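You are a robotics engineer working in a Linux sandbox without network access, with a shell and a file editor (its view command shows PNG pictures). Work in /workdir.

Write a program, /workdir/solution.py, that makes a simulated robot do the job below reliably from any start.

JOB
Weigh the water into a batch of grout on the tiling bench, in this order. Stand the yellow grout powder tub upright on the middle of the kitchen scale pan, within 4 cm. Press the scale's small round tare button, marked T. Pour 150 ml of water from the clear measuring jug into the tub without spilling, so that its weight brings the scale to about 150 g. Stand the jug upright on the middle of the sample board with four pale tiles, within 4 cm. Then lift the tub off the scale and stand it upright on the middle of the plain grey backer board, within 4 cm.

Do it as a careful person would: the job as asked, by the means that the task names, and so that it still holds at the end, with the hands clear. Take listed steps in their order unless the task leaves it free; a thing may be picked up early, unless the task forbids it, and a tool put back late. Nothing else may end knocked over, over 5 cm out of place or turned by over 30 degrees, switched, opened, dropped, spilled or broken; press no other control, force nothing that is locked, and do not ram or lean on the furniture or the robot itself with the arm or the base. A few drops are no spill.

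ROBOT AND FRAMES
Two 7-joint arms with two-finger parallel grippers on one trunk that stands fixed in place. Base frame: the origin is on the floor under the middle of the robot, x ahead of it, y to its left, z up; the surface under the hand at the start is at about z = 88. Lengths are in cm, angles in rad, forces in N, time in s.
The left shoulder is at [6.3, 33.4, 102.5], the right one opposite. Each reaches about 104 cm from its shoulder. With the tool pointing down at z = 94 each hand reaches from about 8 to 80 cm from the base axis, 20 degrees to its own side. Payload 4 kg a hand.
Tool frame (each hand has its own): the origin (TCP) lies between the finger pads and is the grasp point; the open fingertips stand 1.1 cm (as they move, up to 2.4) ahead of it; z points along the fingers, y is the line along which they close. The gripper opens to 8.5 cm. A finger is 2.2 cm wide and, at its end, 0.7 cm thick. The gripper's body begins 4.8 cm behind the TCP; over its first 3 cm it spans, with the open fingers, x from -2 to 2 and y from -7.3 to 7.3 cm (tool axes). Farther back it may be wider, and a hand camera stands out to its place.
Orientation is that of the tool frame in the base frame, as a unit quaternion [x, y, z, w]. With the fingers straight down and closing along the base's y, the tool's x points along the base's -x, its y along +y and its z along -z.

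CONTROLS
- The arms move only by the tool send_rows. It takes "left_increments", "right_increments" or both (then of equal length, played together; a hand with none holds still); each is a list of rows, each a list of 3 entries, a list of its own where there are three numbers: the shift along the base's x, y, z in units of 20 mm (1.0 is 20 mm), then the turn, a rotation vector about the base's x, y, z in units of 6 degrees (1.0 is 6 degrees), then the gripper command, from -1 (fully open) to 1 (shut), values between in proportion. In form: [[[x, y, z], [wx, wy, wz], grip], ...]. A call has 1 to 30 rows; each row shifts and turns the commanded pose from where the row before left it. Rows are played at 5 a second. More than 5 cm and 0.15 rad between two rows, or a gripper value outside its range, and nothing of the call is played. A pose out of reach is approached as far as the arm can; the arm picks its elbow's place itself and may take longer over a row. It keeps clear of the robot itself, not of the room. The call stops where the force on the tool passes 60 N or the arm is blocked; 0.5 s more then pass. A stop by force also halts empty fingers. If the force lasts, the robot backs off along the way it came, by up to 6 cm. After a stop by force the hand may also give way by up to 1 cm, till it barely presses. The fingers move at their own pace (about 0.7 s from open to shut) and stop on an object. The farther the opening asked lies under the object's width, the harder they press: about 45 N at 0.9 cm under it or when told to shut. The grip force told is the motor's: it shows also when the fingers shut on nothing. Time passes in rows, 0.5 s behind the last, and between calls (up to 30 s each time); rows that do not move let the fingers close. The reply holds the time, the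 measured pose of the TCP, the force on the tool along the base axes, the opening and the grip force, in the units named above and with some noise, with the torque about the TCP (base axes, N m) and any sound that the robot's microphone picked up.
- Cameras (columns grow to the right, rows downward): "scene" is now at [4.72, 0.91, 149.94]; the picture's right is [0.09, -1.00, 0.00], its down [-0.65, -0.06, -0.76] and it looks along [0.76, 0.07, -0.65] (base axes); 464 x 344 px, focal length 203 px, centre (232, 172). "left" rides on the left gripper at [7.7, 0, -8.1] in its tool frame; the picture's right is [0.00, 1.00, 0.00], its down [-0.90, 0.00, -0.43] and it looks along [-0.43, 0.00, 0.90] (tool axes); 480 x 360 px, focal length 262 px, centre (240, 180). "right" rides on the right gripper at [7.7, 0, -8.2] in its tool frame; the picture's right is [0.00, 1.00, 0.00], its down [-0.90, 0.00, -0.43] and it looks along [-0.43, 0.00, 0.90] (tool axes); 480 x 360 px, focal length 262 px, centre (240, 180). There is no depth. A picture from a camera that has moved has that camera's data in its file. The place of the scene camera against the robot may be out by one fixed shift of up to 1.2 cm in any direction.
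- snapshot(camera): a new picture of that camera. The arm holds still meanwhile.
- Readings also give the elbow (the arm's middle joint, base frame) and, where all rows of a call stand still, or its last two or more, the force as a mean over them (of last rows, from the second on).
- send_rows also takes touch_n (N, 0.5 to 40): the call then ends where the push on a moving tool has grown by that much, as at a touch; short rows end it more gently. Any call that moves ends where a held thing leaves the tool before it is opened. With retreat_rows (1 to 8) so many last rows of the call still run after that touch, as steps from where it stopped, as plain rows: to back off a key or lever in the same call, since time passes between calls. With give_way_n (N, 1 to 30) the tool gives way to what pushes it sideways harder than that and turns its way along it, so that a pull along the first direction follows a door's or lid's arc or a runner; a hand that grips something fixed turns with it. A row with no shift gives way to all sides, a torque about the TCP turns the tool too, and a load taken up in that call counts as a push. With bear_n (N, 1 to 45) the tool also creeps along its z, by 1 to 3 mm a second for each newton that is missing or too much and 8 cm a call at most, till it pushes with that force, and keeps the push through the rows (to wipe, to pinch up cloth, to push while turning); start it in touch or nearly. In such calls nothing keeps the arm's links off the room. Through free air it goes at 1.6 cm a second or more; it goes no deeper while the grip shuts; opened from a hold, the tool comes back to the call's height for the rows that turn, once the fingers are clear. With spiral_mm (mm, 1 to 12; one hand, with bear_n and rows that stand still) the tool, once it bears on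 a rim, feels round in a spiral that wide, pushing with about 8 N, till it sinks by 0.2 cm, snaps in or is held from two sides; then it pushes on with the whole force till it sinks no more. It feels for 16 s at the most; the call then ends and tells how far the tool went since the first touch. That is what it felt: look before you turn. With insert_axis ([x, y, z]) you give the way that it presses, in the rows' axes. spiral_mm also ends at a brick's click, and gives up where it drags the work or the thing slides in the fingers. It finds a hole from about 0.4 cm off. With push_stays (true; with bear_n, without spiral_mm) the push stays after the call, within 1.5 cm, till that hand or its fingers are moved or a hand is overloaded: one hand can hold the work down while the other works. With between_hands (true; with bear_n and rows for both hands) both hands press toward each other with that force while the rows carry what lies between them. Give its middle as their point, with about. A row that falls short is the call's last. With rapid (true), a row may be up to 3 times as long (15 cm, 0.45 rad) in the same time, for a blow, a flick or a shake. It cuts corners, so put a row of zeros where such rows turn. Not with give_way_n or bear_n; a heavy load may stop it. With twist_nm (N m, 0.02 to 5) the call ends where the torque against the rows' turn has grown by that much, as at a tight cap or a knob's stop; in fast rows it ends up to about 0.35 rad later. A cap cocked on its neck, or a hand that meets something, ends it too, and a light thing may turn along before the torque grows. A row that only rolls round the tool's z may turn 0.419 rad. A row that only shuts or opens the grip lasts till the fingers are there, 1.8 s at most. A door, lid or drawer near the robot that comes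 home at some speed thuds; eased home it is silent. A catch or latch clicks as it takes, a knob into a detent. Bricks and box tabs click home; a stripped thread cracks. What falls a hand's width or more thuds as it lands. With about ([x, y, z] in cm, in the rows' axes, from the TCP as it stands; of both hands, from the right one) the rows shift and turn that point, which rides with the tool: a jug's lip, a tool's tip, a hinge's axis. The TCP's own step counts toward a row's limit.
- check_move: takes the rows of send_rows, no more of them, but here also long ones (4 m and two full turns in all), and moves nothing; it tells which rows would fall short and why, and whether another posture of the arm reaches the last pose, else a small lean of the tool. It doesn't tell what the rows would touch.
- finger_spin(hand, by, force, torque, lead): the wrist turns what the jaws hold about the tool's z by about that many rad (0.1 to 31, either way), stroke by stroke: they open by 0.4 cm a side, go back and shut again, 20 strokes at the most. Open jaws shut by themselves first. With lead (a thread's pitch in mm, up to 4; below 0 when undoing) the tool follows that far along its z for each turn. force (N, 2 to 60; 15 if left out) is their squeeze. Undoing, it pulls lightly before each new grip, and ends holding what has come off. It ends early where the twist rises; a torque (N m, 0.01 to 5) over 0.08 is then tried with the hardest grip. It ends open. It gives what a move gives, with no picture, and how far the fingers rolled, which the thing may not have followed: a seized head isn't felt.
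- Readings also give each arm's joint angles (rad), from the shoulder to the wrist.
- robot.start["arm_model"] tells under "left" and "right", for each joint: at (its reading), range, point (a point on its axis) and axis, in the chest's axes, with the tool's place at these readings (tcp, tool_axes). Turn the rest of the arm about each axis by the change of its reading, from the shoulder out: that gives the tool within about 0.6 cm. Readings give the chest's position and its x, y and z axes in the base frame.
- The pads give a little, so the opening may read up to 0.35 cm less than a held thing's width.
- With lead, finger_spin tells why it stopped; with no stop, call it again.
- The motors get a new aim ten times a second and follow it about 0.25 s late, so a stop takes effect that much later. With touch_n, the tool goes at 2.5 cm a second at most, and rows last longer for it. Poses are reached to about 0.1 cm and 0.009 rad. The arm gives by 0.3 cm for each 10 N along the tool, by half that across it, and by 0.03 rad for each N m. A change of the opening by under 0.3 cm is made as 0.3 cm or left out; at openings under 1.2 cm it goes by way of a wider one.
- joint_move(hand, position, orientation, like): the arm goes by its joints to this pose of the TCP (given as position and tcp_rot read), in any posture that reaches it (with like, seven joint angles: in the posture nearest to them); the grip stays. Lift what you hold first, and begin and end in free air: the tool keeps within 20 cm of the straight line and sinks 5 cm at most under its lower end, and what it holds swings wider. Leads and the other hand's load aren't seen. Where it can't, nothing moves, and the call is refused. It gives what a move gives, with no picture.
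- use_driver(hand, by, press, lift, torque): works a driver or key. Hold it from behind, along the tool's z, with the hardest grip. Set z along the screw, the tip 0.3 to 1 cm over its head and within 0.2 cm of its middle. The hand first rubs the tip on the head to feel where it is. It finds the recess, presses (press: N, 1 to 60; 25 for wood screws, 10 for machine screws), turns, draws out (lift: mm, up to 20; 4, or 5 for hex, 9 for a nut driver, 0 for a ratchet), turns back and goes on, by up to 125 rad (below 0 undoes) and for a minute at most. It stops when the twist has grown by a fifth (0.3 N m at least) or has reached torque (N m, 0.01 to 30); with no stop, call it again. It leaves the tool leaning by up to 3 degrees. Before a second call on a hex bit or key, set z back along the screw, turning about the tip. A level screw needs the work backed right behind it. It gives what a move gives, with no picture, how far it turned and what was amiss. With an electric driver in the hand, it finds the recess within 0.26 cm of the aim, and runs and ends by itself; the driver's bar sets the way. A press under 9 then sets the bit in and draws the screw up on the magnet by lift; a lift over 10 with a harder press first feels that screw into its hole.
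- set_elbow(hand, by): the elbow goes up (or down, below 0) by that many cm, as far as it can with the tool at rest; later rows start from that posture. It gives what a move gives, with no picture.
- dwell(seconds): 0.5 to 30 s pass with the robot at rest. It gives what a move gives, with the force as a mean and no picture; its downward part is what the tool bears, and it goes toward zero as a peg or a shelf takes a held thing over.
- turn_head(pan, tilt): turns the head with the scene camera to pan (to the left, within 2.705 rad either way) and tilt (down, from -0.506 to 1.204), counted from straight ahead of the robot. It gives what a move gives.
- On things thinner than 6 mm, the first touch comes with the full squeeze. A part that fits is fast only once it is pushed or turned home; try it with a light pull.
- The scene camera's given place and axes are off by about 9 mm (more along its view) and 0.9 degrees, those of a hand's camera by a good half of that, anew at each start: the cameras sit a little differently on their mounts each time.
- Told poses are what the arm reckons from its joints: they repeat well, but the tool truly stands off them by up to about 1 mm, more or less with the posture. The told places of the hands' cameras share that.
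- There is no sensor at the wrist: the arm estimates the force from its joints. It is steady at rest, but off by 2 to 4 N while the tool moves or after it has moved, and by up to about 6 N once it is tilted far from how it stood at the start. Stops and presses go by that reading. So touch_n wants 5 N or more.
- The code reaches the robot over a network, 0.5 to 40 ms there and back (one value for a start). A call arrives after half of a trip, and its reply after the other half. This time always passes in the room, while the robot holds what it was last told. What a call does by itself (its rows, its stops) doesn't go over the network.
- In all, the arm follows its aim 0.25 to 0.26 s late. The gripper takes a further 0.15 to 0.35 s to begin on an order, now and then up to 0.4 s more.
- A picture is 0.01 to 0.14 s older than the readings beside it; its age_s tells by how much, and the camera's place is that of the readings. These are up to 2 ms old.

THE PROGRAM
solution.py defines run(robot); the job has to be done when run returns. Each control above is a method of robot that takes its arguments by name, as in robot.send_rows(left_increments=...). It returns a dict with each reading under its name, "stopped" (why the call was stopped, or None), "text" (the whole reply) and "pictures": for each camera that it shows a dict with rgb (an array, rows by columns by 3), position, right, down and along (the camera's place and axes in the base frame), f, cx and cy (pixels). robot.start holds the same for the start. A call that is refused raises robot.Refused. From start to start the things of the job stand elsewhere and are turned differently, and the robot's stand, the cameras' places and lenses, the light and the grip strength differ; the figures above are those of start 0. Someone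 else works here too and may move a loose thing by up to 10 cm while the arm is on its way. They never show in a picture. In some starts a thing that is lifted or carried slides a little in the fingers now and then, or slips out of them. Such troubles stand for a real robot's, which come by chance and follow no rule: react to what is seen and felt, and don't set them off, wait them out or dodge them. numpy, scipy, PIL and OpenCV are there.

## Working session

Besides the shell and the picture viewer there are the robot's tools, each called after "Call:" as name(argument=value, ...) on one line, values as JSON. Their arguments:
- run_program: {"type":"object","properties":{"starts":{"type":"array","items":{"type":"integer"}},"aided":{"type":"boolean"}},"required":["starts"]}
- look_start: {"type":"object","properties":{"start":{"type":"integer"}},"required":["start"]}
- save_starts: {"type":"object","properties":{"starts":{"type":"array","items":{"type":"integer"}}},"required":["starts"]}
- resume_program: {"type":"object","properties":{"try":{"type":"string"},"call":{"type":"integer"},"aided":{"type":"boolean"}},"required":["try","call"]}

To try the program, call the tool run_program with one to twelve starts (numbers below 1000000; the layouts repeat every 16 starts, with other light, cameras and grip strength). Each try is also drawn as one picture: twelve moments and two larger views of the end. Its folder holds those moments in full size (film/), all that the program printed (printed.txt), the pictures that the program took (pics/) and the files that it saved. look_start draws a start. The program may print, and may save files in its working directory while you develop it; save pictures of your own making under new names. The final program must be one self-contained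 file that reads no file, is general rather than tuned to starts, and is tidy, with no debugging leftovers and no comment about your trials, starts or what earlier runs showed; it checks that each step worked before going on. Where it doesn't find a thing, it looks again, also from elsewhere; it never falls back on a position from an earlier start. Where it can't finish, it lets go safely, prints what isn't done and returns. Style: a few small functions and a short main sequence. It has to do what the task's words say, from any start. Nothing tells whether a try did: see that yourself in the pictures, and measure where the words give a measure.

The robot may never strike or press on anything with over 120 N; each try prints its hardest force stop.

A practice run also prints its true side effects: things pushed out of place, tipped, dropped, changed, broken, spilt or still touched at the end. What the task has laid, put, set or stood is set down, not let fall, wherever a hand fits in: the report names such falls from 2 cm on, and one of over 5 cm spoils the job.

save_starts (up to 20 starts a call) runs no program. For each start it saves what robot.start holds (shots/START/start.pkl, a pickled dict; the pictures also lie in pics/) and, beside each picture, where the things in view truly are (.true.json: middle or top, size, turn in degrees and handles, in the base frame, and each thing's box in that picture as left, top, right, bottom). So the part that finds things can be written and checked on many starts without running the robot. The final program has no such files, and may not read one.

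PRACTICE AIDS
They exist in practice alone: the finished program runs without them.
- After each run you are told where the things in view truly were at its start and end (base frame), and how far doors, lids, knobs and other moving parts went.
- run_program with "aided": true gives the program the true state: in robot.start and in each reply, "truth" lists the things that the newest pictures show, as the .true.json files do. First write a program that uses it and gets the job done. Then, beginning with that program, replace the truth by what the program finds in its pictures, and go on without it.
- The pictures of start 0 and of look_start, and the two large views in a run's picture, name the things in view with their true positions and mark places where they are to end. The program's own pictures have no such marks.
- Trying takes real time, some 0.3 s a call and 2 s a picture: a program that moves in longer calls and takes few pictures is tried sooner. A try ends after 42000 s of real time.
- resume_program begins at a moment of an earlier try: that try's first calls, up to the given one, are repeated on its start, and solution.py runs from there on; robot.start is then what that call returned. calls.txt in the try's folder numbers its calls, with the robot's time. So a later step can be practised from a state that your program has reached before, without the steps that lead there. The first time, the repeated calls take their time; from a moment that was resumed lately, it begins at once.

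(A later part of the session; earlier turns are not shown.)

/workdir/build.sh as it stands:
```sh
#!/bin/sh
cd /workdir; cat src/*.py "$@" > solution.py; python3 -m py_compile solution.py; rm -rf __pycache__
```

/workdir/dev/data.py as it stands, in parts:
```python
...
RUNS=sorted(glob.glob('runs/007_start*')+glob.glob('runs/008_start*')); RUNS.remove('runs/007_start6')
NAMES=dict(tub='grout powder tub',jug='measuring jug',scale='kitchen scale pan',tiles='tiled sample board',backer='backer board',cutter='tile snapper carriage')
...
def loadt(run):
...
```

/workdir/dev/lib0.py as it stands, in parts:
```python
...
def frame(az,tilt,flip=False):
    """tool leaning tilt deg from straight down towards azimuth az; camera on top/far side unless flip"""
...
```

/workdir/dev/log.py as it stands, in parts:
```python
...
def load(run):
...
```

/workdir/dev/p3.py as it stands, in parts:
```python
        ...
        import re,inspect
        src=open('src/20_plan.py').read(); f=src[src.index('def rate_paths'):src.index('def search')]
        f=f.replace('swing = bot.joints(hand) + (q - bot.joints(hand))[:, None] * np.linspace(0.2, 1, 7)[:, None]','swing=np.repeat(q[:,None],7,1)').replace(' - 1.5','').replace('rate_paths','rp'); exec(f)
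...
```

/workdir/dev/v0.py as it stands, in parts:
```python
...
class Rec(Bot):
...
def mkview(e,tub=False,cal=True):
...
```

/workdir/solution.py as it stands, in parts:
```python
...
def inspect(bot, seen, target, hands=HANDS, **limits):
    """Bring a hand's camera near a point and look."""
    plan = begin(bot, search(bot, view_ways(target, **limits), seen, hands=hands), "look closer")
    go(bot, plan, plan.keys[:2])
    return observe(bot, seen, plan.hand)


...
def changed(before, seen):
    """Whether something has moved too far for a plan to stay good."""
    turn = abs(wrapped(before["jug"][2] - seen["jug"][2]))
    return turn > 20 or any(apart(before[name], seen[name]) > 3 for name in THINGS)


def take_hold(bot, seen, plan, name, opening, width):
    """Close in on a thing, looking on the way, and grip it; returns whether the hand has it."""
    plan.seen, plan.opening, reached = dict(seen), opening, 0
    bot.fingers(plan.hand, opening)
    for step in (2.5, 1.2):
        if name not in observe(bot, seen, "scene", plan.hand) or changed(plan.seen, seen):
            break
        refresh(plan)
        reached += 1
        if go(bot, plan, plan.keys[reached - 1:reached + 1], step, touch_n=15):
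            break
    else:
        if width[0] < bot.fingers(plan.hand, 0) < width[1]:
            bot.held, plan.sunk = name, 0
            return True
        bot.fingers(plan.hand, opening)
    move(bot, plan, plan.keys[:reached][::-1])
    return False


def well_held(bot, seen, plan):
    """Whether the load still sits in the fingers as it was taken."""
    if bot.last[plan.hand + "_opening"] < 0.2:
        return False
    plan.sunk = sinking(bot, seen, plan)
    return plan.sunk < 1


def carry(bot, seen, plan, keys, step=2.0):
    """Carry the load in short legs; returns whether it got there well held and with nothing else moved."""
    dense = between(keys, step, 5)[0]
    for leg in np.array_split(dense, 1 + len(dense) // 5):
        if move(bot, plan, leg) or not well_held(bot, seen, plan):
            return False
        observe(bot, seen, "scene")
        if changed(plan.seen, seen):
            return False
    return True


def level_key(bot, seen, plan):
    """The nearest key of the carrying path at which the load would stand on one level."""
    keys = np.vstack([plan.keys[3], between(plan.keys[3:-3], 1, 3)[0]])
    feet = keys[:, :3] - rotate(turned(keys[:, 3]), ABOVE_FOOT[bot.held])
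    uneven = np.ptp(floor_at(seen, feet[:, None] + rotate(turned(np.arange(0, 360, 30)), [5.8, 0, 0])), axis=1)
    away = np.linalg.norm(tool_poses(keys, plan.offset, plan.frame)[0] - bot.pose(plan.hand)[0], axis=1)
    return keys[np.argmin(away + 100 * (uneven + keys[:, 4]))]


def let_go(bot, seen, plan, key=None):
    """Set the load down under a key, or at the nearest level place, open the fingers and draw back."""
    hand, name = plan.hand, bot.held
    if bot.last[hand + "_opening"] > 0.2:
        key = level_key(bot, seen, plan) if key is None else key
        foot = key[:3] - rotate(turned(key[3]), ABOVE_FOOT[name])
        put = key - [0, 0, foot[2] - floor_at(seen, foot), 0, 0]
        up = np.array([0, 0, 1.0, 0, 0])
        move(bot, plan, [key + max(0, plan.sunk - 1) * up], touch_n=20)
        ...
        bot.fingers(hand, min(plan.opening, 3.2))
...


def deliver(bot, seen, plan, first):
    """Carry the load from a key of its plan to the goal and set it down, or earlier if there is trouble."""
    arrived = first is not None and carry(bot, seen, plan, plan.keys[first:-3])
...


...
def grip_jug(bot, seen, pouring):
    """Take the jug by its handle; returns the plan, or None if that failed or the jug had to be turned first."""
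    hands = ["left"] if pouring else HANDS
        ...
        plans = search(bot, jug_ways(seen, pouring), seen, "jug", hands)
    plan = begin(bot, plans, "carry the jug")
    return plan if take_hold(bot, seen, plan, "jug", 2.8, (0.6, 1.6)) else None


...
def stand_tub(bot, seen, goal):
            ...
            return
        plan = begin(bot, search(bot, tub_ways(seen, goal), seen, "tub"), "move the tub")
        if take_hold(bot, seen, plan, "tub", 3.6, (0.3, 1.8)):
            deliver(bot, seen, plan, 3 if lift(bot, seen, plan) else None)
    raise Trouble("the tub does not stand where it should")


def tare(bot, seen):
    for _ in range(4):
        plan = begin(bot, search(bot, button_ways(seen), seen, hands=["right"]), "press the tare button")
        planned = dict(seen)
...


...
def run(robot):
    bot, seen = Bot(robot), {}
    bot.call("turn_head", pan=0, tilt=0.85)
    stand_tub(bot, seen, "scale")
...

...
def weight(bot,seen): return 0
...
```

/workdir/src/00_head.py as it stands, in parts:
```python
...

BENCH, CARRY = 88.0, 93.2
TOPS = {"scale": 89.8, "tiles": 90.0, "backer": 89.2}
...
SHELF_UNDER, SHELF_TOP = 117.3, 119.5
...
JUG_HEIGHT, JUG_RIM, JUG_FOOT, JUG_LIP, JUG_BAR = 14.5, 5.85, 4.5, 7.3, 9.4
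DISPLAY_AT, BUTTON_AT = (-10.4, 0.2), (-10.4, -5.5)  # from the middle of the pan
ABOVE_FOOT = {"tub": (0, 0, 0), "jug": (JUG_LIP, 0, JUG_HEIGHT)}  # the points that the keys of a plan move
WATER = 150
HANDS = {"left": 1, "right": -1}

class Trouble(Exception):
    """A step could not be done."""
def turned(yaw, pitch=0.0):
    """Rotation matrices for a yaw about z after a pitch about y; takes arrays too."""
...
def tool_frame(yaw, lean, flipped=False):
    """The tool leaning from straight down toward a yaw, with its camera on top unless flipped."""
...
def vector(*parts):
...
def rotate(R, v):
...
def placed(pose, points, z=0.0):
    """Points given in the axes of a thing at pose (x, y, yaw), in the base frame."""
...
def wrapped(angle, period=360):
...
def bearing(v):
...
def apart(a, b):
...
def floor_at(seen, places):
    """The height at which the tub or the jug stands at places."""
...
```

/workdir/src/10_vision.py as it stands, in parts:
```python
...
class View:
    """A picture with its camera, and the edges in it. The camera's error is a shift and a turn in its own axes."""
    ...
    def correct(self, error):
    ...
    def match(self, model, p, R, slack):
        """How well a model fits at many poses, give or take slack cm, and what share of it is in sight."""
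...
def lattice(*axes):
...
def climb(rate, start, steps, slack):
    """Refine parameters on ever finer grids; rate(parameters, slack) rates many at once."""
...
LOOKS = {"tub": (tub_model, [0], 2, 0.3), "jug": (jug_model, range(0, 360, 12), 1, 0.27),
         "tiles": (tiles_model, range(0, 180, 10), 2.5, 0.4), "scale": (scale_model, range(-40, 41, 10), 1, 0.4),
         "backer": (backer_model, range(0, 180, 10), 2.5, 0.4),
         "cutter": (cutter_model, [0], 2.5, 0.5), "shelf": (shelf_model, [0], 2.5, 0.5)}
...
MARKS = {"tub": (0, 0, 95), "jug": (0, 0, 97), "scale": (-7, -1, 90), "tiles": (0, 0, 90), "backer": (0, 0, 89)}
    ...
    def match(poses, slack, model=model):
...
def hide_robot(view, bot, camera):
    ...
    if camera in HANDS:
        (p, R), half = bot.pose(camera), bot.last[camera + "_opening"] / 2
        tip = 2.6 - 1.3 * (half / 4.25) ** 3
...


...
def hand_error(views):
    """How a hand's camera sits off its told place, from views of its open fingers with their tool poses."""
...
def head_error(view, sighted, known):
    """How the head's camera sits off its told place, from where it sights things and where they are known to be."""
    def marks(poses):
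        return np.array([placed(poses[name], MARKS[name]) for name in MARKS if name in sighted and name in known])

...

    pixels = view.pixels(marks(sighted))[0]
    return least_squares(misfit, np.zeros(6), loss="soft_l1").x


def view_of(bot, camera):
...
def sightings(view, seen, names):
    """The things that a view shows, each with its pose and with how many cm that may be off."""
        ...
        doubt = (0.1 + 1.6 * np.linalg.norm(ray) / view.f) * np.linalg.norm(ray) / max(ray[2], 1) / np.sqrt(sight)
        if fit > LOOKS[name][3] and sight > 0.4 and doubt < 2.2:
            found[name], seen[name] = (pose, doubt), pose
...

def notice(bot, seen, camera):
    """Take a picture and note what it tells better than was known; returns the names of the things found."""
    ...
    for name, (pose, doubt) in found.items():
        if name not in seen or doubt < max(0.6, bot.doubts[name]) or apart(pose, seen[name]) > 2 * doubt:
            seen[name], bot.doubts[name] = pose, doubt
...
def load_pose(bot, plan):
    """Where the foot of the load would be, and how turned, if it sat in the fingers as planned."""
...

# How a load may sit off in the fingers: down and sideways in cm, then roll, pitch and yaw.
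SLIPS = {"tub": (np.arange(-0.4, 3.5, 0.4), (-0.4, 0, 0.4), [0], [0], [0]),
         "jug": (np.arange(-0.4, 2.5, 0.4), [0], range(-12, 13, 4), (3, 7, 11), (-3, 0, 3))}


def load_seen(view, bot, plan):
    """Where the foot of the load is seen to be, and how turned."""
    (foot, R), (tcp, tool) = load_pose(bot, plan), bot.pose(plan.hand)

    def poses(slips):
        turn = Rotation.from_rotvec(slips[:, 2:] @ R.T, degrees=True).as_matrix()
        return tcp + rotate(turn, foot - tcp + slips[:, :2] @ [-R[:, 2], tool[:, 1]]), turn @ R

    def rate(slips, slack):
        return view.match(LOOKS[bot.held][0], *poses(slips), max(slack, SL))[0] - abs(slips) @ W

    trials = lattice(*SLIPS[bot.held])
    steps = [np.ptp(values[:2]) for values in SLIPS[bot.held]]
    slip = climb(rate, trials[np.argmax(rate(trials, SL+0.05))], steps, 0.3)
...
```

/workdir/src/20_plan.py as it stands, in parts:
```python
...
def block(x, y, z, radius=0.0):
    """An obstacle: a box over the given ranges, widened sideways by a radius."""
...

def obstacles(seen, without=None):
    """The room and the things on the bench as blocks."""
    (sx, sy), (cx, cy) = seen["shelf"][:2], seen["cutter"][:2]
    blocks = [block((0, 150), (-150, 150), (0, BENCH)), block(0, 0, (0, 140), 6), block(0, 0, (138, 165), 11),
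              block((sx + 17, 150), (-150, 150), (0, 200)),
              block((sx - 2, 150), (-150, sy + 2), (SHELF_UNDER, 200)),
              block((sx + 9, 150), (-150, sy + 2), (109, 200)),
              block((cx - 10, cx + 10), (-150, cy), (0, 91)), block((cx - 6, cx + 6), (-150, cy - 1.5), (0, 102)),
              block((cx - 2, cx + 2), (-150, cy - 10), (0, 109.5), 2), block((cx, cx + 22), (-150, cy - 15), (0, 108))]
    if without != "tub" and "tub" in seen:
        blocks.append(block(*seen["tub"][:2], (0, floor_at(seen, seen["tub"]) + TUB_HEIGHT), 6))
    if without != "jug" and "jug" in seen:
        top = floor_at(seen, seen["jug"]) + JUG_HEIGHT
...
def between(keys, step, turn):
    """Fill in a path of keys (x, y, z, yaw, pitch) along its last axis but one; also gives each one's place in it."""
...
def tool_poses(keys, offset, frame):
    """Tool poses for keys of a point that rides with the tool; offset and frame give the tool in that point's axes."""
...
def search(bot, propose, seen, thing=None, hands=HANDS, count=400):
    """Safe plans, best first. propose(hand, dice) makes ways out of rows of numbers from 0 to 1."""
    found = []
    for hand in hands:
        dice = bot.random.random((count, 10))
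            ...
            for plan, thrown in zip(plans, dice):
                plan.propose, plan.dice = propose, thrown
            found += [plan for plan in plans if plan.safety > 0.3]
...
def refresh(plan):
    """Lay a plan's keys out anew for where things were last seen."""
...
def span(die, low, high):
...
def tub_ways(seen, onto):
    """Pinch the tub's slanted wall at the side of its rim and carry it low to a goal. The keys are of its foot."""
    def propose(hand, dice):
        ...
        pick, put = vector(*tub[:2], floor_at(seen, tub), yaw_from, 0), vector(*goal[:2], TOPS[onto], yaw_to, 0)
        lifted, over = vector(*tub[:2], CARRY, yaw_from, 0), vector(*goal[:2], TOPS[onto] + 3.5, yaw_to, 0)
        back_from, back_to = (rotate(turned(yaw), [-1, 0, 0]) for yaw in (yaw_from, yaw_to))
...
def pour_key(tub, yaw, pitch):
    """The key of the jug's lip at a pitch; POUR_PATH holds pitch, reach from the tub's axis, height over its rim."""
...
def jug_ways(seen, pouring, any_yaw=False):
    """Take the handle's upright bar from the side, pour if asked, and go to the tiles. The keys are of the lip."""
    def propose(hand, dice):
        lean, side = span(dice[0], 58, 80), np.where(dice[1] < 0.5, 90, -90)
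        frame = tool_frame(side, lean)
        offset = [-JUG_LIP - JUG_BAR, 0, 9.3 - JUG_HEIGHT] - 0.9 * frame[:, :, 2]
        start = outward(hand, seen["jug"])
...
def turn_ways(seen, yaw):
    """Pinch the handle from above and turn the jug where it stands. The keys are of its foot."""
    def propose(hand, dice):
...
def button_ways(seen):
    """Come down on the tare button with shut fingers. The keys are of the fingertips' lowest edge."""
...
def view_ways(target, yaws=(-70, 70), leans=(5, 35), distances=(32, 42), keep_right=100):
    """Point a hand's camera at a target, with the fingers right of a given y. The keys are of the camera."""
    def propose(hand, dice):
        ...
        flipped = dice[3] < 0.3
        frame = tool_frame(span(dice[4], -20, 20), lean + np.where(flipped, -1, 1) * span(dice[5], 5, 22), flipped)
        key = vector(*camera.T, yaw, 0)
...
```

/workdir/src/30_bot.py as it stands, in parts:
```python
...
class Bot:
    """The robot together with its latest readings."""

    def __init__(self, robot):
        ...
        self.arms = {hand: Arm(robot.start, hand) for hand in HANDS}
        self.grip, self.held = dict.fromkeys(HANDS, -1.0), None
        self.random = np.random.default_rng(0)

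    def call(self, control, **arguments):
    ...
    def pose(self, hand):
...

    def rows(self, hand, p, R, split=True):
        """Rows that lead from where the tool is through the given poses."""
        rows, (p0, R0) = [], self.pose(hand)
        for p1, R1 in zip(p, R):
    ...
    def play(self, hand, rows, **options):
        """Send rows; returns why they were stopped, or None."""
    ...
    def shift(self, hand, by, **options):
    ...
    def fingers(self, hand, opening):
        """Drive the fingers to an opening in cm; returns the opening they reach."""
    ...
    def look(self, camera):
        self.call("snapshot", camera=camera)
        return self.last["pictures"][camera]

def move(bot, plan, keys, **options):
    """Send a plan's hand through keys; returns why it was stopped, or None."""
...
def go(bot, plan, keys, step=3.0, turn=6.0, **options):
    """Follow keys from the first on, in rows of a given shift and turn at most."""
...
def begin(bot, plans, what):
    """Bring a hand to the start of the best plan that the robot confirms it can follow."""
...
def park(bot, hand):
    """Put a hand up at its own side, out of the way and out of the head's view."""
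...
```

```bash
cd /workdir && python3 - <<'EOF'
s=open('src/10_vision.py').read()
a=s.index('# How a load may sit off')
s=s[:a]+'''# How a load may sit off in the fingers: down and sideways in cm, then roll, pitch and yaw.
SLIPS = {"tub": (np.arange(-0.4, 3.5, 0.4), (-0.4, 0, 0.4), [0], [0], [0]),
         "jug": (np.arange(-0.4, 2.5, 0.4), [0], range(-12, 13, 4), (0, 4, 8), (-3, 0, 3))}


def slip_of(view, bot, plan):
    """How far the load is seen to have slid down in the fingers, and by how many degrees it leans."""
    (foot, R), (tcp, tool) = load_pose(bot, plan), bot.pose(plan.hand)

    def rate(slips, slack):
        turn = Rotation.from_rotvec(slips[:, 2:] @ R.T, degrees=True).as_matrix()
        feet = tcp + rotate(turn, foot - tcp + slips[:, :2] @ [-R[:, 2], tool[:, 1]])
        return view.match(LOOKS[bot.held][0], feet, turn @ R, 0.3)[0] - abs(slips) @ [0.015, 0.02, 0.002, 0.003, 0.005]

    trials = lattice(*SLIPS[bot.held])
    slip = climb(rate, trials[np.argmax(rate(trials, 0.3))], [np.ptp(values[:2]) for values in SLIPS[bot.held]], 0.3)
    return slip[0], np.hypot(*slip[2:4])
'''
s=s.replace("doubt < 2.2","doubt < 2.8").replace("apart(pose, seen[name]) > 2 * doubt","apart(pose, seen[name]) > 0.8 + doubt")
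open('src/10_vision.py','w').write(s)

s=open('src/00_head.py').read().replace("BENCH, CARRY = 88.0, 93.2","BENCH, CARRY = 88.0, 92.8"); open('src/00_head.py','w').write(s)
s=open('src/20_plan.py').read()
s=s.replace("TOPS[onto] + 3.5, yaw_to","TOPS[onto] + 3, yaw_to")
s=s.replace("        frame = tool_frame(side, lean)\n        offset = [-JUG_LIP","        frame = turned(0, -3) @ tool_frame(side, lean)\n        offset = [-JUG_LIP")
s=s.replace("span(dice[5], 5, 22)","span(dice[5], 10, 22)")
a=s.index("def obstacles"); b=s.index('    if without != "tub"')
s=s[:a]+'''def obstacles(seen, without=None):
    """The room and the things on the bench as blocks."""
    blocks = [block((0, 150), (-150, 150), (0, BENCH)), block(0, 0, (0, 140), 6), block(0, 0, (138, 165), 11)]
    if "shelf" in seen:
        x, y = seen["shelf"][:2]
        blocks += [block((x + 17, 150), (-150, 150), (0, 200)), block((x - 2, 150), (-150, y + 2), (SHELF_UNDER, 200)),
                   block((x + 9, 150), (-150, y + 2), (109, 200))]
    if "cutter" in seen:
        x, y = seen["cutter"][:2]
        blocks += [block((x - 10, x + 10), (-150, y), (0, 91)), block((x - 6, x + 6), (-150, y - 1.5), (0, 102)),
                   block((x - 2, x + 2), (-150, y - 10), (0, 109.5), 2), block((x, x + 22), (-150, y - 15), (0, 108))]
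'''+s[b:]
open('src/20_plan.py','w').write(s)

s=open('src/30_bot.py').read()
s=s.replace('''        self.grip, self.held = dict.fromkeys(HANDS, -1.0), None
''','''        self.grip, self.held, self.plan = dict.fromkeys(HANDS, -1.0), None, None
        self.errors, self.doubts = dict.fromkeys(("scene", *HANDS), np.zeros(6)), {}
''').replace('"""The robot together with its latest readings."""','"""The robot with its latest readings, what it holds, its cameras\' errors and how well it has seen things."""')
open('src/30_bot.py','w').write(s)
EOF
cat > dev/i4.py <<'EOF'
exec(open('dev/v0.py').read())
res=[]
for run in RUNS[7:]:
    for e in loadt(run):
        if 'd' not in e: continue
        jug=e['held']=='jug'; plan=SimpleNamespace(hand=e['cam'],offset=e['offset'],frame=turned(0,-3*jug)@e['frame'])
        res.append((jug,*slip_of(mkview(e),Rec(e),plan),-e['d'][2]-0.4*jug,e['T'][NAMES[e['held']]]['tilt']*('pour' not in e['tag'])))
res=np.array(res)
for j in(0,1):
    r=res[res[:,0]==j]; d=r[:,1]-r[:,3]; print(j,d.mean().round(2),d.std().round(2),d.min().round(2),d.max().round(2),'lean when firm',np.percentile(r[r[:,3]<0.7,2],[50,95,100]),'slid',r[r[:,3]>0.8,1:].round(1).tolist())
EOF
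python3 dev/i4.py; python3 -c "
import json;print([t for t in json.load(open('shots/3/pics/000_scene.true.json'))['things'] if 'jug' in t['name'] or 'scale' in t['name']])"
```

```text
0 0.02 0.29 -0.57 0.87 lean when firm [0. 0. 0.] slid [[2.2, 0.0, 2.4, 4.0]]
1 -0.25 0.22 -1.47 0.15 lean when firm [2.51 4.93 7.1 ] slid [[0.2, 6.6, 1.0, 6.0], [0.6, 5.8, 0.9, 5.0], [0.2, 7.6, 1.0, 5.0], [0.6, 6.4, 0.9, 6.0], [0.2, 7.2, 1.0, 6.0], [0.2, 9.7, 0.9, 5.0], [0.0, 8.9, 1.0, 9.0], [0.5, 6.6, 1.2, 8.0], [0.8, 1.5, 0.9, 3.0], [0.7, 1.3, 0.9, 4.0], [0.3, 8.1, 1.1, 3.0], [0.5, 3.0, 0.9, 4.0], [0.4, 12.9, 1.0, 8.0], [0.6, 3.4, 0.9, 3.0], [0.6, 2.3, 0.9, 3.0], [0.6, 3.1, 0.9, 3.0], [0.7, 5.1, 1.0, 3.0], [0.6, 3.1, 0.9, 3.0], [0.5, 4.3, 0.9, 3.0], [0.2, 14.1, 1.6, 13.0]]
[{'name': 'kitchen scale pan', 'top': [47.4, -32.2, 89.8], 'size': [14.6, 14.0], 'yaw': -90.0}, {'name': 'kitchen scale tare button', 'centre': [37.0, -37.7, 89.9], 'handles': [[37.0, -37.7, 90.1]], 'moves': 'slides', 'axis': [0.0, 0.0, -1.0], 'now': -0.0, 'shut_open': [0.0, 0.2], 'box': [350, 219, 357, 225]}, {'name': 'measuring jug', 'centre': [37.4, -14.1, 95.2], 'size': [17.3, 12.0, 14.5], 'yaw': -176.0, 'tilt': 0, 'foot_top_z': [88.0, 102.5], 'handles': [[29.4, -14.7, 96.0]], 'box': [253, 174, 301, 252]}, {'name': 'kitchen scale', 'centre': [45.6, -32.2, 88.9], 'size': [17.0, 22.0, 1.8], 'yaw': -90.0, 'tilt': 0, 'foot_top_z': [88.0, 89.8], 'box': [290, 173, 364, 233]}]
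```

```bash
cd /workdir && cat > src/40_steps.py <<'EOF'


# ---------------------------------------------------------------- looking around

def observe(bot, seen, *cameras):
    return set().union(*[notice(bot, seen, camera) for camera in cameras])


def inspect(bot, seen, target, hands=HANDS, **limits):
    """Bring a hand's camera near a point and look; returns the names of the things found."""
    plan = begin(bot, search(bot, view_ways(target, **limits), seen, hands=hands), "look closer")
    go(bot, plan, plan.keys[:2])
    return observe(bot, seen, plan.hand)


def survey(bot, seen, *needed):
    """Look over the bench with the hands aside, and from elsewhere till the needed things are found."""
    for hand in HANDS:
        park(bot, hand)
    missing = set(needed) - observe(bot, seen, "scene")
    for hand, side in HANDS.items():
        if missing:
            for name in missing:
                seen.pop(name, None)
            for pan in (0.45 * side, 0):
                bot.call("turn_head", pan=pan, tilt=HEAD_TILT)
                missing -= observe(bot, seen, "scene")
        if missing:
            missing -= inspect(bot, seen, vector(60, 20 * side, BENCH), [hand], yaws=(-20, 20), leans=(20, 30), distances=(52, 60))
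            park(bot, hand)
    if missing:
        raise Trouble("could not find the " + " or the ".join(sorted(missing)))


def get_bearings(bot, seen):
    """Find everything, and learn how the cameras sit: the hands' from the fingers, the head's from the hands'."""
    for hand in HANDS:
        views = [(View(bot.robot.start["pictures"][hand], np.zeros(6)), *bot.pose(hand))]
        park(bot, hand)
        bot.errors[hand] = hand_error([*views, (View(bot.look(hand), np.zeros(6)), *bot.pose(hand))])
    bot.call("turn_head", pan=0, tilt=HEAD_TILT)
    survey(bot, seen, *LOOKS)
    for name in ("jug", "scale", "tiles", "tub", "backer"):
        if bot.doubts[name] > CLOSE:
            close_look(bot, seen, name)
            for hand in HANDS:
                park(bot, hand)
            view = view_of(bot, "scene")
            known = {thing: seen[thing] for thing in MARKS if bot.doubts[thing] < CLOSE}
            bot.errors["scene"] = head_error(view, sightings(view, seen, MARKS), known)
            view.correct(bot.errors["scene"])
            seen.update({thing: pose for thing, (pose, _) in sightings(view, seen, ("cutter", "shelf")).items()})


def close_look(bot, seen, name):
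    """Look at a thing with a hand's camera, from further places if need be, till its pose is well known."""
    bot.doubts[name] = 3
    limits = {} if name == "jug" else dict(leans=(20, 42), distances=(38, 46))
    for yaws in ((-70, 70), (-70, -20), (20, 70)):
        inspect(bot, seen, placed(seen[name], MARKS[name]), yaws=yaws, **limits)
        if bot.doubts[name] < CLOSE:
            return
        survey(bot, seen, name)


def changed(before, seen):
    """Whether something has moved too far for a plan to stay good."""
    return any(apart(before[name], seen[name]) > 3 for name in MARKS)


# ---------------------------------------------------------------- handling

def take_hold(bot, seen, plan, name, opening, width):
    """Close in on a thing, looking on the way, and grip it; returns whether the hand has it."""
    plan.opening, plan.width, plan.sunk, reached = opening, width, 0, 0
    bot.fingers(plan.hand, opening)
    for step in (2.5, 1.2):
        found = name in observe(bot, seen, "scene", plan.hand)
        if not found or changed(plan.seen, seen) or abs(wrapped(seen[name][2] - plan.seen[name][2])) > 15:
            break
        refresh(plan)
        reached += 1
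        if go(bot, plan, plan.keys[reached - 1:reached + 1], step, touch_n=15):
            break
    else:
        bot.fingers(plan.hand, 0)
        if gripping(bot, plan):
            bot.held, bot.plan = name, plan
            return True
        bot.fingers(plan.hand, opening)
    move(bot, plan, plan.keys[:reached][::-1])
    return False


def gripping(bot, plan):
    return plan.width[0] < bot.last[plan.hand + "_opening"] < plan.width[1]


def well_held(bot, plan):
    """Whether the load still sits in the fingers as it was taken."""
    slid, lean = slip_of(view_of(bot, plan.hand), bot, plan)
    plan.sunk = max(0, slid) + 0.1 * lean
    return gripping(bot, plan) and slid < 1.1 and lean < 9


def carry(bot, seen, plan, keys, step=2.0):
    """Carry the load in short legs; returns whether it got there well held and with nothing else moved."""
    dense = between(keys, step, 5)[0]
    for leg in np.array_split(dense, 1 + len(dense) // 5):
        stopped = move(bot, plan, leg)
        if not well_held(bot, plan) or stopped:
            return False
        observe(bot, seen, "scene")
        if changed(plan.seen, seen):
            return False
    return True


def lift(bot, seen, plan):
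    return carry(bot, seen, plan, plan.keys[2:4], 1.4)


def level_key(bot, seen, plan):
    """The nearest key of the carrying path at which the load would stand on one level."""
    keys = np.vstack([plan.keys[3], between(plan.keys[3:-3], 1, 3)[0]])
    feet = keys[:, :3] - rotate(turned(keys[:, 3]), ABOVE_FOOT[bot.held])
    uneven = np.ptp(floor_at(seen, feet[:, None] + rotate(turned(np.arange(0, 360, 30)), [5.8, 0, 0])), axis=1)
    away = np.linalg.norm(tool_poses(keys, plan.offset, plan.frame)[0] - bot.pose(plan.hand)[0], axis=1)
    return keys[np.argmin(away + 100 * (uneven + keys[:, 4]))]


def let_go(bot, seen, plan, key=None):
    """Set the load down under a key, or at the nearest level place, open the fingers and draw back."""
    hand, name = plan.hand, bot.held
    if bot.last[hand + "_opening"] > 0.2:
        key = level_key(bot, seen, plan) if key is None else key
        foot = key[:3] - rotate(turned(key[3]), ABOVE_FOOT[name])
        up = np.array([0, 0, 1.0, 0, 0])
        put = key - (foot[2] - floor_at(seen, foot)) * up
        near = put + (plan.sunk + 1) * up
        above = np.maximum(key + max(0, plan.sunk - 1) * up, near)
        move(bot, plan, [above], touch_n=20)
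        if not go(bot, plan, np.array([above, near]), 0.5, touch_n=20):
            go(bot, plan, np.array([near, put]), 0.3, touch_n=10)
        bot.fingers(hand, min(plan.opening, 3.2))
        seen[name], bot.doubts[name] = vector(*foot[:2], key[3] if name == "jug" else 0), CLOSE
    p, R = bot.pose(hand)
    turn = turned(bearing((R @ plan.frame.T)[:, 0]) - plan.keys[-3, 3])
    bot.play(hand, bot.rows(hand, p + rotate(turn, plan.keys[-2:, :3] - plan.keys[-3, :3]), [R, R]))
    bot.held = None
    observe(bot, seen, hand)


def deliver(bot, seen, plan, first):
    """Carry the load from a key of its plan to the goal and set it down, or earlier if there is trouble."""
    arrived = first is not None and carry(bot, seen, plan, plan.keys[first:-3])
    if arrived:
        observe(bot, seen, plan.hand)
        arrived = not changed(plan.seen, seen)
    if arrived:
        refresh(plan)
    let_go(bot, seen, plan, plan.keys[-4] if arrived else None)


def grip_jug(bot, seen, pouring):
    """Take the jug by its handle; returns the plan, or None if that failed or the jug had to be turned first."""
    hands = ["left"] if pouring else HANDS
    close_look(bot, seen, "jug")
    survey(bot, seen)
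    plans = search(bot, jug_ways(seen, pouring), seen, "jug", hands)
    if not plans or plans[0].safety < 1.5:
        better = search(bot, jug_ways(seen, pouring, any_yaw=True), seen, "jug", hands)
        if better and (not plans or better[0].safety > plans[0].safety + 0.7):
            turn_jug(bot, seen, better[0].keys[2, 3])
            return None
    if pouring:
        inspect(bot, seen, placed(seen["scale"], DISPLAY_AT, TOPS["scale"]), ["right"], yaws=(55, 110), leans=(32, 48),
                distances=(23, 36), keep_right=seen["scale"][1] - 12)
        plans = search(bot, jug_ways(seen, pouring), seen, "jug", hands)
    plan = begin(bot, plans, "carry the jug")
    return plan if take_hold(bot, seen, plan, "jug", 2.8, (0.6, 1.35)) else None


def turn_jug(bot, seen, yaw):
    """Turn the jug where it stands, by its handle."""
    plan = begin(bot, search(bot, turn_ways(seen, yaw), seen, "jug"), "turn the jug")
    if take_hold(bot, seen, plan, "jug", 6, (1.5, 3)):
        bot.held, seen["jug"] = None, vector(*seen["jug"][:2], yaw)
        go(bot, plan, plan.keys[2:4], 2, 4)
        bot.fingers(plan.hand, 5)
        bot.shift(plan.hand, [0, 0, 13])


def read_scale(bot, seen):
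    return weight(View(bot.look("right"), bot.errors["right"]), seen)


def tilt(bot, seen, plan, pitch, step=3.0):
    """Tilt the jug over the tub to a pitch; returns why it was stopped, or None."""
    pitches = np.linspace(plan.pitch, pitch, 2 + int(abs(pitch - plan.pitch) / step))[1:]
    p, R = tool_poses(pour_key(seen["tub"], plan.keys[5, 3], np.append(plan.pitch, pitches)), plan.offset, plan.frame)
    plan.pitch = pitch
    return bot.play(plan.hand, bot.rows(plan.hand, p[1:], R[1:], start=(p[0], R[0])))


def trickle(bot, seen, plan, grams):
    """Tilt on, the slower the less is missing, till the water on its way makes up the weight; returns whether it did."""
    history, unread = [(bot.last["time"], grams)], 0
    while gripping(bot, plan) and unread < 4 and plan.pitch < LAST_PITCH:
        flow = max(0, grams - history[-3:][0][1]) / max(0.8, history[-1][0] - history[-3:][0][0])
        if grams + 0.8 * flow > WATER - 3:
            return True
        step = np.clip((WATER - grams - 1.8 * flow) / 70, 0.25 if flow < 3 else 0, 2 if grams < 3 else 1)
        if tilt(bot, seen, plan, plan.pitch + (0 if unread else step)):
            break
        reading = read_scale(bot, seen)
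        unread = unread + 1 if reading is None else 0
        if reading is not None:
            grams = reading
            history.append((bot.last["time"], grams))
    return False


def pour(bot, seen, plan):
    """Pour by the scale's display and bring the jug upright again; returns the last reading, or None."""
    observe(bot, seen, "right")
    plan.pitch, resume, going = 0, FIRST_PITCH, not changed(plan.seen, seen)
    grams = read_scale(bot, seen)
    for _ in range(5):
        if not going or grams is None or grams > WATER - LEEWAY:
            break
        going = not tilt(bot, seen, plan, resume) and trickle(bot, seen, plan, grams)
        resume = plan.pitch - 1
        tilt(bot, seen, plan, plan.pitch - 9)
        bot.call("dwell", seconds=0.8)
        grams = read_scale(bot, seen)
    tilt(bot, seen, plan, 0, 4)
    return read_scale(bot, seen)


# ---------------------------------------------------------------- the steps

def stand_tub(bot, seen, goal):
    for _ in range(ATTEMPTS):
        survey(bot, seen, "tub", goal)
        if apart(seen["tub"], seen[goal]) < CENTRED:
            return
        plan = begin(bot, search(bot, tub_ways(seen, goal), seen, "tub"), "move the tub")
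        if take_hold(bot, seen, plan, "tub", 3.6, (0.3, 1.8)):
            deliver(bot, seen, plan, 3 if lift(bot, seen, plan) else None)
    raise Trouble("the tub does not stand where it should")


def tare(bot, seen):
    for _ in range(ATTEMPTS):
        plan = begin(bot, search(bot, button_ways(seen), seen, hands=["right"]), "press the tare button")
        bot.fingers("right", 0)
        for reached in range(2):
            if "scale" not in observe(bot, seen, "right") or changed(plan.seen, seen):
                break
            refresh(plan)
            go(bot, plan, plan.keys[reached:reached + 2])
        else:
            bot.shift("right", [0, 0, -1])
            bot.play("right", [[[0, 0, -0.075], [0, 0, 0], 1]] * 8, touch_n=10)
        move(bot, plan, plan.keys[:reached + 1][::-1])
        if read_scale(bot, seen) in (0, 1):
            return
        stand_tub(bot, seen, "scale")
    raise Trouble("the display does not show zero")


def add_water(bot, seen):
    for _ in range(ATTEMPTS):
        stand_tub(bot, seen, "scale")
        plan = grip_jug(bot, seen, True)
        if plan:
            ready = lift(bot, seen, plan) and carry(bot, seen, plan, plan.keys[3:6])
            grams = pour(bot, seen, plan) if ready else None
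            poured = grams is not None and grams > WATER - LEEWAY - 2
            deliver(bot, seen, plan, 9 if poured else None)
            if poured:
                print(f"The scale shows {grams} g" + (", which is too much." if grams > 1.1 * WATER else "."))
                return
    raise Trouble("the weight is not reached")


def stand_jug(bot, seen):
    for _ in range(ATTEMPTS):
        survey(bot, seen, "jug", "tiles")
        if apart(seen["jug"], seen["tiles"]) < CENTRED:
            return
        plan = grip_jug(bot, seen, False)
        if plan:
            deliver(bot, seen, plan, 3 if lift(bot, seen, plan) else None)
    raise Trouble("the jug does not stand where it should")


def run(robot):
    bot, seen = Bot(robot), {}
    steps = [("find the things", get_bearings),
             ("stand the tub on the scale", stand_tub, "scale"),
             ("tare the scale", tare),
             ("pour the water", add_water),
             ("stand the jug on the sample board", stand_jug),
             ("stand the tub on the backer board", stand_tub, "backer"),
             ("check that the jug still stands on the sample board", stand_jug)]
    for index, (_, step, *goal) in enumerate(steps):
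        try:
            step(bot, seen, *goal)
        except (Trouble, robot.Refused) as trouble:
            print(f"Stopped: {trouble}. Not done:", "; ".join(each[0] for each in steps[index:]))
            if bot.held:
                let_go(bot, seen, bot.plan)
            break
    for hand in HANDS:
        park(bot, hand)
EOF
python3 - <<'EOF'
s=open('src/00_head.py').read().replace("WATER = 150\n","""WATER, LEEWAY = 150, 7  # g
FIRST_PITCH, LAST_PITCH = 36, 92  # of the jug while it pours
CLOSE = 0.6  # the most that a close look is off
CENTRED = 2.5
ATTEMPTS = 10
HEAD_TILT = 0.85  # rad
"""); open('src/00_head.py','w').write(s)
s=open('src/10_vision.py').read().replace("max(0.6, bot.doubts[name])","max(CLOSE, bot.doubts[name])")
s=s.replace("return np.array([placed(poses[name], MARKS[name]) for name in MARKS if name in sighted and name in known])","return np.reshape([placed(poses[name], MARKS[name]) for name in known if name in sighted], (-1, 3))").replace("marks(sighted))[0]","marks({name: pose for name, (pose, _) in sighted.items()}))[0]")
open('src/10_vision.py','w').write(s)
s=open('src/20_plan.py').read().replace("plan.propose, plan.dice = propose, thrown","plan.propose, plan.dice, plan.seen = propose, thrown, planned_for").replace("    found = []\n    for hand in hands:","    found, planned_for = [], dict(seen)\n    for hand in hands:"); open('src/20_plan.py','w').write(s)
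s=open('src/30_bot.py').read().replace('''    def rows(self, hand, p, R, split=True):
        """Rows that lead from where the tool is through the given poses."""
        rows, (p0, R0) = [], self.pose(hand)''','''    def rows(self, hand, p, R, start=None, split=True):
        """Rows that lead through poses, from a start pose or else from where the tool is."""
        rows, (p0, R0) = [], start or self.pose(hand)'''); open('src/30_bot.py','w').write(s)
EOF
sed -n 1,40p runs/006_start13/calls.txt | cut -c1-150 | tail -5; grep -n "def pour" -A28 runs/006_start13/solution.py | head -60
```

```text
36 62.1 s send_rows
37 64.6 s send_rows
38 64.6 s snapshot
39 65.3 s send_rows
40 66.5 s send_rows
282:def pour_key(tub, yaw, pitch):
283-    """The key of the jug's lip at a pitch; POUR_PATH holds pitch, reach from the tub's axis, height over its rim."""
284-    ahead, up = (np.interp(pitch, POUR_PATH[:, 0], column) for column in POUR_PATH.T[1:])
285-    lip = rotate(turned(yaw), vector(ahead, 0, up)) + [tub[0], tub[1], PAN_TOP + TUB_HEIGHT]
286-    return vector(*np.moveaxis(lip, -1, 0), yaw, pitch)
287-
288-
289-def standing_key(place, foot, yaw):
290-    """The key of the jug's lip when the jug stands upright at a place."""
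291-    lip = rotate(turned(yaw), [JUG_LIP, 0, JUG_HEIGHT]) + [place[0], place[1], foot]
292-    return vector(*np.moveaxis(lip, -1, 0), yaw, 0)
293-
294-
295-def jug_ways(seen, pouring, any_yaw=False):
296-    """Take the handle's upright bar from the side, pour if asked, and go to the tiles. The keys are of the lip."""
297-    def propose(hand, dice):
298-        lean, side = span(dice[0], 58, 80), np.where(dice[1] < 0.5, 90, -90)
299-        frame = tool_frame(side, lean)
300-        offset = [-JUG_LIP - JUG_BAR, 0, 9.3 - JUG_HEIGHT] - 0.9 * frame[:, :, 2]
301-        start = outward(hand, seen["jug"])
302-        yaw_from = start - side + (span(dice[9], -90, 90) if any_yaw else wrapped(seen["jug"][2] + side - start))
303-        yaw_pour = np.where(side > 0, span(dice[2], -180, -130), span(dice[2], -40, -8))
304-        yaw_to = outward(hand, seen["tiles"]) + span(dice[3], -110, 60) - side
305-        pick, put = standing_key(seen["jug"], seen["jug_foot"], yaw_from), standing_key(seen["tiles"], TILES_TOP, yaw_to)
306-        lifted, over = standing_key(seen["jug"], 92.5, yaw_from), standing_key(seen["tiles"], 92.5, yaw_to)
307-        back_from, back_to = (-rotate(turned(yaw), frame[:, :, 2]) for yaw in (yaw_from, yaw_to))
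308-        if pouring:
309-            ready = pour_key(seen["tub"], yaw_pour, 0)
310-            tilts = [pour_key(seen["tub"], yaw_pour, pitch) for pitch in (45, 85, 45)]
```

```bash
cd /workdir
cat > dev/e7.py <<'EOF'


import pickle, traceback, time, sys
np.set_printoptions(precision=1,suppress=True,linewidth=170)
NAMES=dict(tub='grout powder tub',jug='measuring jug',scale='kitchen scale pan',tiles='tiled sample board',backer='backer board',cutter='tile snapper carriage')
LOG=[]; ST={}; FULL=open('full.txt','w')
def tag():
    tags=[]; f=sys._getframe()
    while f and f.f_code.co_name!='run': tags.append(f.f_code.co_name); f=f.f_back
    return '/'.join(t for t in tags[::-1] if t[0] not in '<_' and t not in('tag','say','observe','notice','view_of','look','call','play'))
def say(loud,*a):
    s=f"{ST['bot'].last['time']:.0f}s "+' '.join(str(x) for x in a); print(s,file=FULL,flush=True)
    if loud: print(s[:150])
def tpose(k,t):
    c=t.get('centre',t.get('top')); a=np.radians(t.get('yaw',0))
    if k=='jug': return np.array([c[0]-1.35*np.cos(a),c[1]-1.35*np.sin(a),wrapped(t['yaw']+180)])
    if k=='cutter': return np.array([c[0],c[1]+10,0])
    if k=='scale': return np.array([c[0],c[1],wrapped(t['yaw']+90)])
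    return np.array([c[0],c[1],t['yaw']*(k!='tub')],float)
_look=Bot.look
def _look2(bot,cam):
    pic=_look(bot,cam); p=bot.plan
    LOG.append(dict(cam=cam,tag=tag(),read={k:v for k,v in bot.last.items() if k not in('pictures','arm_model','text')},seen=dict(ST.get('seen',{})),held=bot.held,errors=dict(bot.errors),doubts=dict(bot.doubts),**(dict(offset=p.offset,frame=p.frame) if bot.held else {})))
    return pic
Bot.look=_look2
_notice=notice
def notice(bot,seen,cam):
    ST['seen']=seen; old=dict(seen); found=_notice(bot,seen,cam); line=[]
    for k in seen:
        t=next((t for t in bot.last.get('truth',[]) if t['name']==NAMES.get(k)),None); new=k not in old or seen[k] is not old[k]
        if t and k!=bot.held:
            d=seen[k]-tpose(k,t); d[2]=wrapped(d[2],360 if k=='jug' else 180); line.append(f"{k}{'*'*new}{'?'*(k not in found)} {d}")
            if 'get_bearings' not in tag() and (apart(d,(0,0))>1.5 or k=='jug' and abs(d[2])>12 and 'jug/take' in tag()) and ST.get(k)!=tuple(d.round()): ST[k]=tuple(d.round()); say(1,'WRONG',k,d,cam,tag()[-36:])
        if k in old and apart(seen[k],old[k])>2 and 'get_bearings' not in tag(): say(1,'moved',k,seen[k]-old[k],cam,tag()[-36:])
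    say(0,len(LOG)-1,cam,tag(),*line)
    return found
_well=well_held
def well_held(bot,plan):
    ok=_well(bot,plan); say(not ok,'held',ok,bot.held,f"sunk {plan.sunk:.1f} op {bot.last[plan.hand+'_opening']}",tag()[-30:]); return ok
_take=take_hold
def take_hold(bot,seen,plan,*a):
    ok=_take(bot,seen,plan,*a); say(not ok,'take',ok,a[0],plan.hand,f"safety {plan.safety:.1f} op {bot.last[plan.hand+'_opening']} f {bot.last[plan.hand+'_grasp_force']:.0f}"); return ok
_read=read_scale
def read_scale(bot,seen):
    w=_read(bot,seen); p=bot.plan; more=''
    if bot.held=='jug':
        foot,R=load_pose(bot,p); more=f"pitch {getattr(p,'pitch',0):.1f} meas {np.degrees(np.arcsin(-R[2,0])):.1f} lip {foot+R@ABOVE_FOOT['jug']-[*seen['tub'][:2],101.8]} op {bot.last['left_opening']}"
        ST.setdefault('pour',[]).append(f"{getattr(p,'pitch',0):.0f}:{w}")
    say(0,f"({bot.last['time']:.1f}) weight",w,more); return w
_call=Bot.call
def _call2(bot,control,**k):
    ST['bot']=bot; s=_call(bot,control,**k)
    if s and ('as much as was asked' not in s or k.get('touch_n')==15): say(1,control,s[:70],tag()[-30:])
    return s
Bot.call=_call2
_run=run
def _run2(robot):
    t0=time.time()
    try: _run(robot)
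    except Exception: print(traceback.format_exc()[-500:])
    print(' '.join(ST.get('pour',[]))[-260:])
    pickle.dump(LOG,open('log.pkl','wb')); say(1,'end',len(LOG),'pics',round(time.time()-t0),'s real')
run=_run2
EOF
cat > dev/nopour.py <<'EOF'

def pour(bot,seen,plan):
    observe(bot,seen,'right'); plan.pitch=0; w=read_scale(bot,seen)
    for a in(20,21,22,23,24,25,26): tilt(bot,seen,plan,a); read_scale(bot,seen)
    tilt(bot,seen,plan,0,4); return 150 if w is not None and not changed(plan.seen,seen) else None
EOF
./build.sh dev/e7.py dev/nopour.py && python3 -c "import solution" && python3 -m pyflakes solution.py 2>&1 | head; wc solution.py
```

```text
python3.13: No module named pyflakes
 1235  7578 61253 solution.py
```

Call:
run_program(starts=[16,21], aided=true)

```text
start 16: the program ran to its end; ended at 136 s after 83 calls; force stops 0; side effects: grout tub tipped; something was spilt; picture: runs/009_start16/film.png
truly, at the start (base frame, cm): grout powder tub middle [75.0, -4.6, 94.0], turned 49.0 degrees; kitchen scale pan top [57.4, -23.0, 89.8], turned -90.0 degrees; kitchen scale tare button middle [47.0, -28.5, 89.9], slid to -0.0 (shut 0.0, open 0.2); measuring jug middle [47.5, -1.4, 95.2], turned 166.0 degrees; tiled sample board middle [54.7, 28.9, 89.0], turned -7.0 degrees; backer board middle [84.0, -30.0, 88.6], turned 90.0 degrees; kitchen scale middle [55.6, -23.0, 88.9], turned -90.0 degrees; tile snapper carriage middle [54.6, -53.0, 100.6], slid to 0.0 (shut 0.0, open 34.5)
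truly, at the end (base frame, cm): grout powder tub middle [62.2, -22.9, 95.2], turned 62.0 degrees; kitchen scale pan top [55.5, -24.7, 89.8], turned -94.0 degrees; kitchen scale tare button middle [44.7, -29.4, 89.9], slid to -0.0 (shut 0.0, open 0.2); measuring jug middle [47.5, -1.4, 95.2], turned 166.0 degrees; tiled sample board middle [54.7, 28.9, 89.0], turned -7.0 degrees; backer board middle [84.0, -30.0, 88.6], turned 90.0 degrees; tile snapper carriage middle [54.6, -53.0, 100.6], slid to 0.0 (shut 0.0, open 34.5); tile snapper lever middle [61.1, -72.2, 103.5], turned to -0.0 degrees (shut 0.0, open 32.0); scoring wheel middle [54.6, -53.0, 94.4], slid to -0.0 (shut 0.0, open 0.6); grout sponge middle [47.0, 60.0, 90.5]; marked tile middle [38.1, -77.0, 88.4], turned 90.0 degrees
truly, parts that move: kitchen scale tare button slides from 0 (shut) to 2 (open) mm: -0 at the start, -0 to -0 on the way, -0 at the end; tile snapper carriage slides from 0 (shut) to 345 (open) mm: 0 at the start, 0 to 0 on the way, 0 at the end; tile snapper lever turns from 0 (shut) to 32 (open) degrees: -0 at the start, -0 to -0 on the way, -0 at the end; scoring wheel slides from 0 (shut) to 6 (open) mm: -0 at the start, -0 to -0 on the way, -0 at the end; bottom left bits cabinet drawer slides from 0 (shut) to 125 (open) mm: 0 at the start, 0 to 0 on the way, 0 at the end; third left bits cabinet drawer slides from 0 (shut) to 125 (open) mm: 0 at the start, 0 to 0 on the way, 0 at the end
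94s held False tub sunk 0.0 op 0.27 nd_tub/deliver/carry/well_held
103s WRONG tub [-2.9  1.9  0. ] left stand_tub/deliver/let_go
103s moved scale [-1.7 -1.6 -5. ] left stand_tub/deliver/let_go
Stopped: could not find the tub. Not done: stand the tub on the scale; tare the scale; pour the water; stand the jug on the sample board; stand the tub on the backer board; check that the jug still stands on the sample board

136s end 29 pics 287 s real

start 21: the program ran to its end; ended at 318 s after 234 calls; force stops 0; side effects: none; picture: runs/009_start21/film.png
truly, at the start (base frame, cm): grout powder tub middle [69.0, -4.5, 94.0], turned -102.0 degrees; kitchen scale pan top [47.4, -37.5, 89.8], turned -90.0 degrees; kitchen scale tare button middle [37.0, -43.0, 89.9], slid to -0.0 (shut 0.0, open 0.2); measuring jug middle [49.2, -10.5, 95.2], turned -47.0 degrees; tiled sample board middle [37.8, 22.1, 89.0], turned 78.0 degrees; backer board middle [71.4, -39.9, 88.6], turned -79.0 degrees; kitchen scale middle [45.6, -37.5, 88.9], turned -90.0 degrees; tile snapper carriage middle [49.6, -58.0, 100.6], slid to 0.0 (shut 0.0, open 34.5); scoring wheel middle [49.6, -58.0, 94.4], slid to -0.0 (shut 0.0, open 0.6); corner fixing block middle [76.1, -40.5, 122.2], turned -90.0 degrees
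truly, at the end (base frame, cm): grout powder tub middle [71.2, -39.9, 95.2], turned -167.0 degrees; kitchen scale pan top [47.4, -37.5, 89.8], turned -90.0 degrees; kitchen scale tare button middle [37.0, -43.0, 89.9], slid to -0.0 (shut 0.0, open 0.2); measuring jug middle [39.2, 22.6, 97.2], turned 31.0 degrees; tiled sample board middle [37.8, 22.1, 89.0], turned 78.0 degrees; backer board middle [71.4, -39.9, 88.6], turned -79.0 degrees; tile snapper carriage middle [49.6, -58.0, 100.6], slid to 0.0 (shut 0.0, open 34.5); scoring wheel middle [49.6, -58.0, 94.4], slid to -0.0 (shut 0.0, open 0.6); tile snapper lever middle [56.1, -77.3, 103.5], turned to -0.0 degrees (shut 0.0, open 32.0); grout sponge middle [42.0, 55.0, 90.5]; corner fixing block middle [76.1, -59.9, 129.5], turned -91.0 degrees; corner fixing block middle [76.1, -59.8, 122.2], turned -90.0 degrees; lever connector middle [76.7, -52.1, 129.0], turned 1.0 degrees; lever connector middle [76.7, -52.1, 121.7], turned 2.0 degrees; lever connector middle [76.7, -48.2, 129.0], turned 2.0 degrees; kitchen scale middle [45.6, -37.5, 88.9], turned -90.0 degrees
truly, parts that move: kitchen scale tare button slides from 0 (shut) to 2 (open) mm: -0 at the start, -0 to 2 on the way, -0 at the end; tile snapper carriage slides from 0 (shut) to 345 (open) mm: 0 at the start, 0 to 0 on the way, 0 at the end; scoring wheel slides from 0 (shut) to 6 (open) mm: -0 at the start, -0 to -0 on the way, -0 at the end; tile snapper lever turns from 0 (shut) to 32 (open) degrees: -0 at the start, -0 to -0 on the way, -0 at the end; bottom left bits cabinet drawer slides from 0 (shut) to 125 (open) mm: 0 at the start, 0 to 0 on the way, 0 at the end; third left bits cabinet drawer slides from 0 (shut) to 125 (open) mm: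 0 at the start, 0 to 0 on the way, 0 at the end; bottom second bits cabinet drawer slides from 0 (shut) to 125 (open) mm: 0 at the start, 0 to 0 on the way, 0 at the end; second left bits cabinet drawer slides from 0 (shut) to 125 (open) mm: 0 at the start, 0 to 0 on the way, 0 at the end
The scale shows 150 g.
0:0 20:0 21:0 22:0 23:0 24:0 25:0 26:0
318s end 98 pics 635 s real
```

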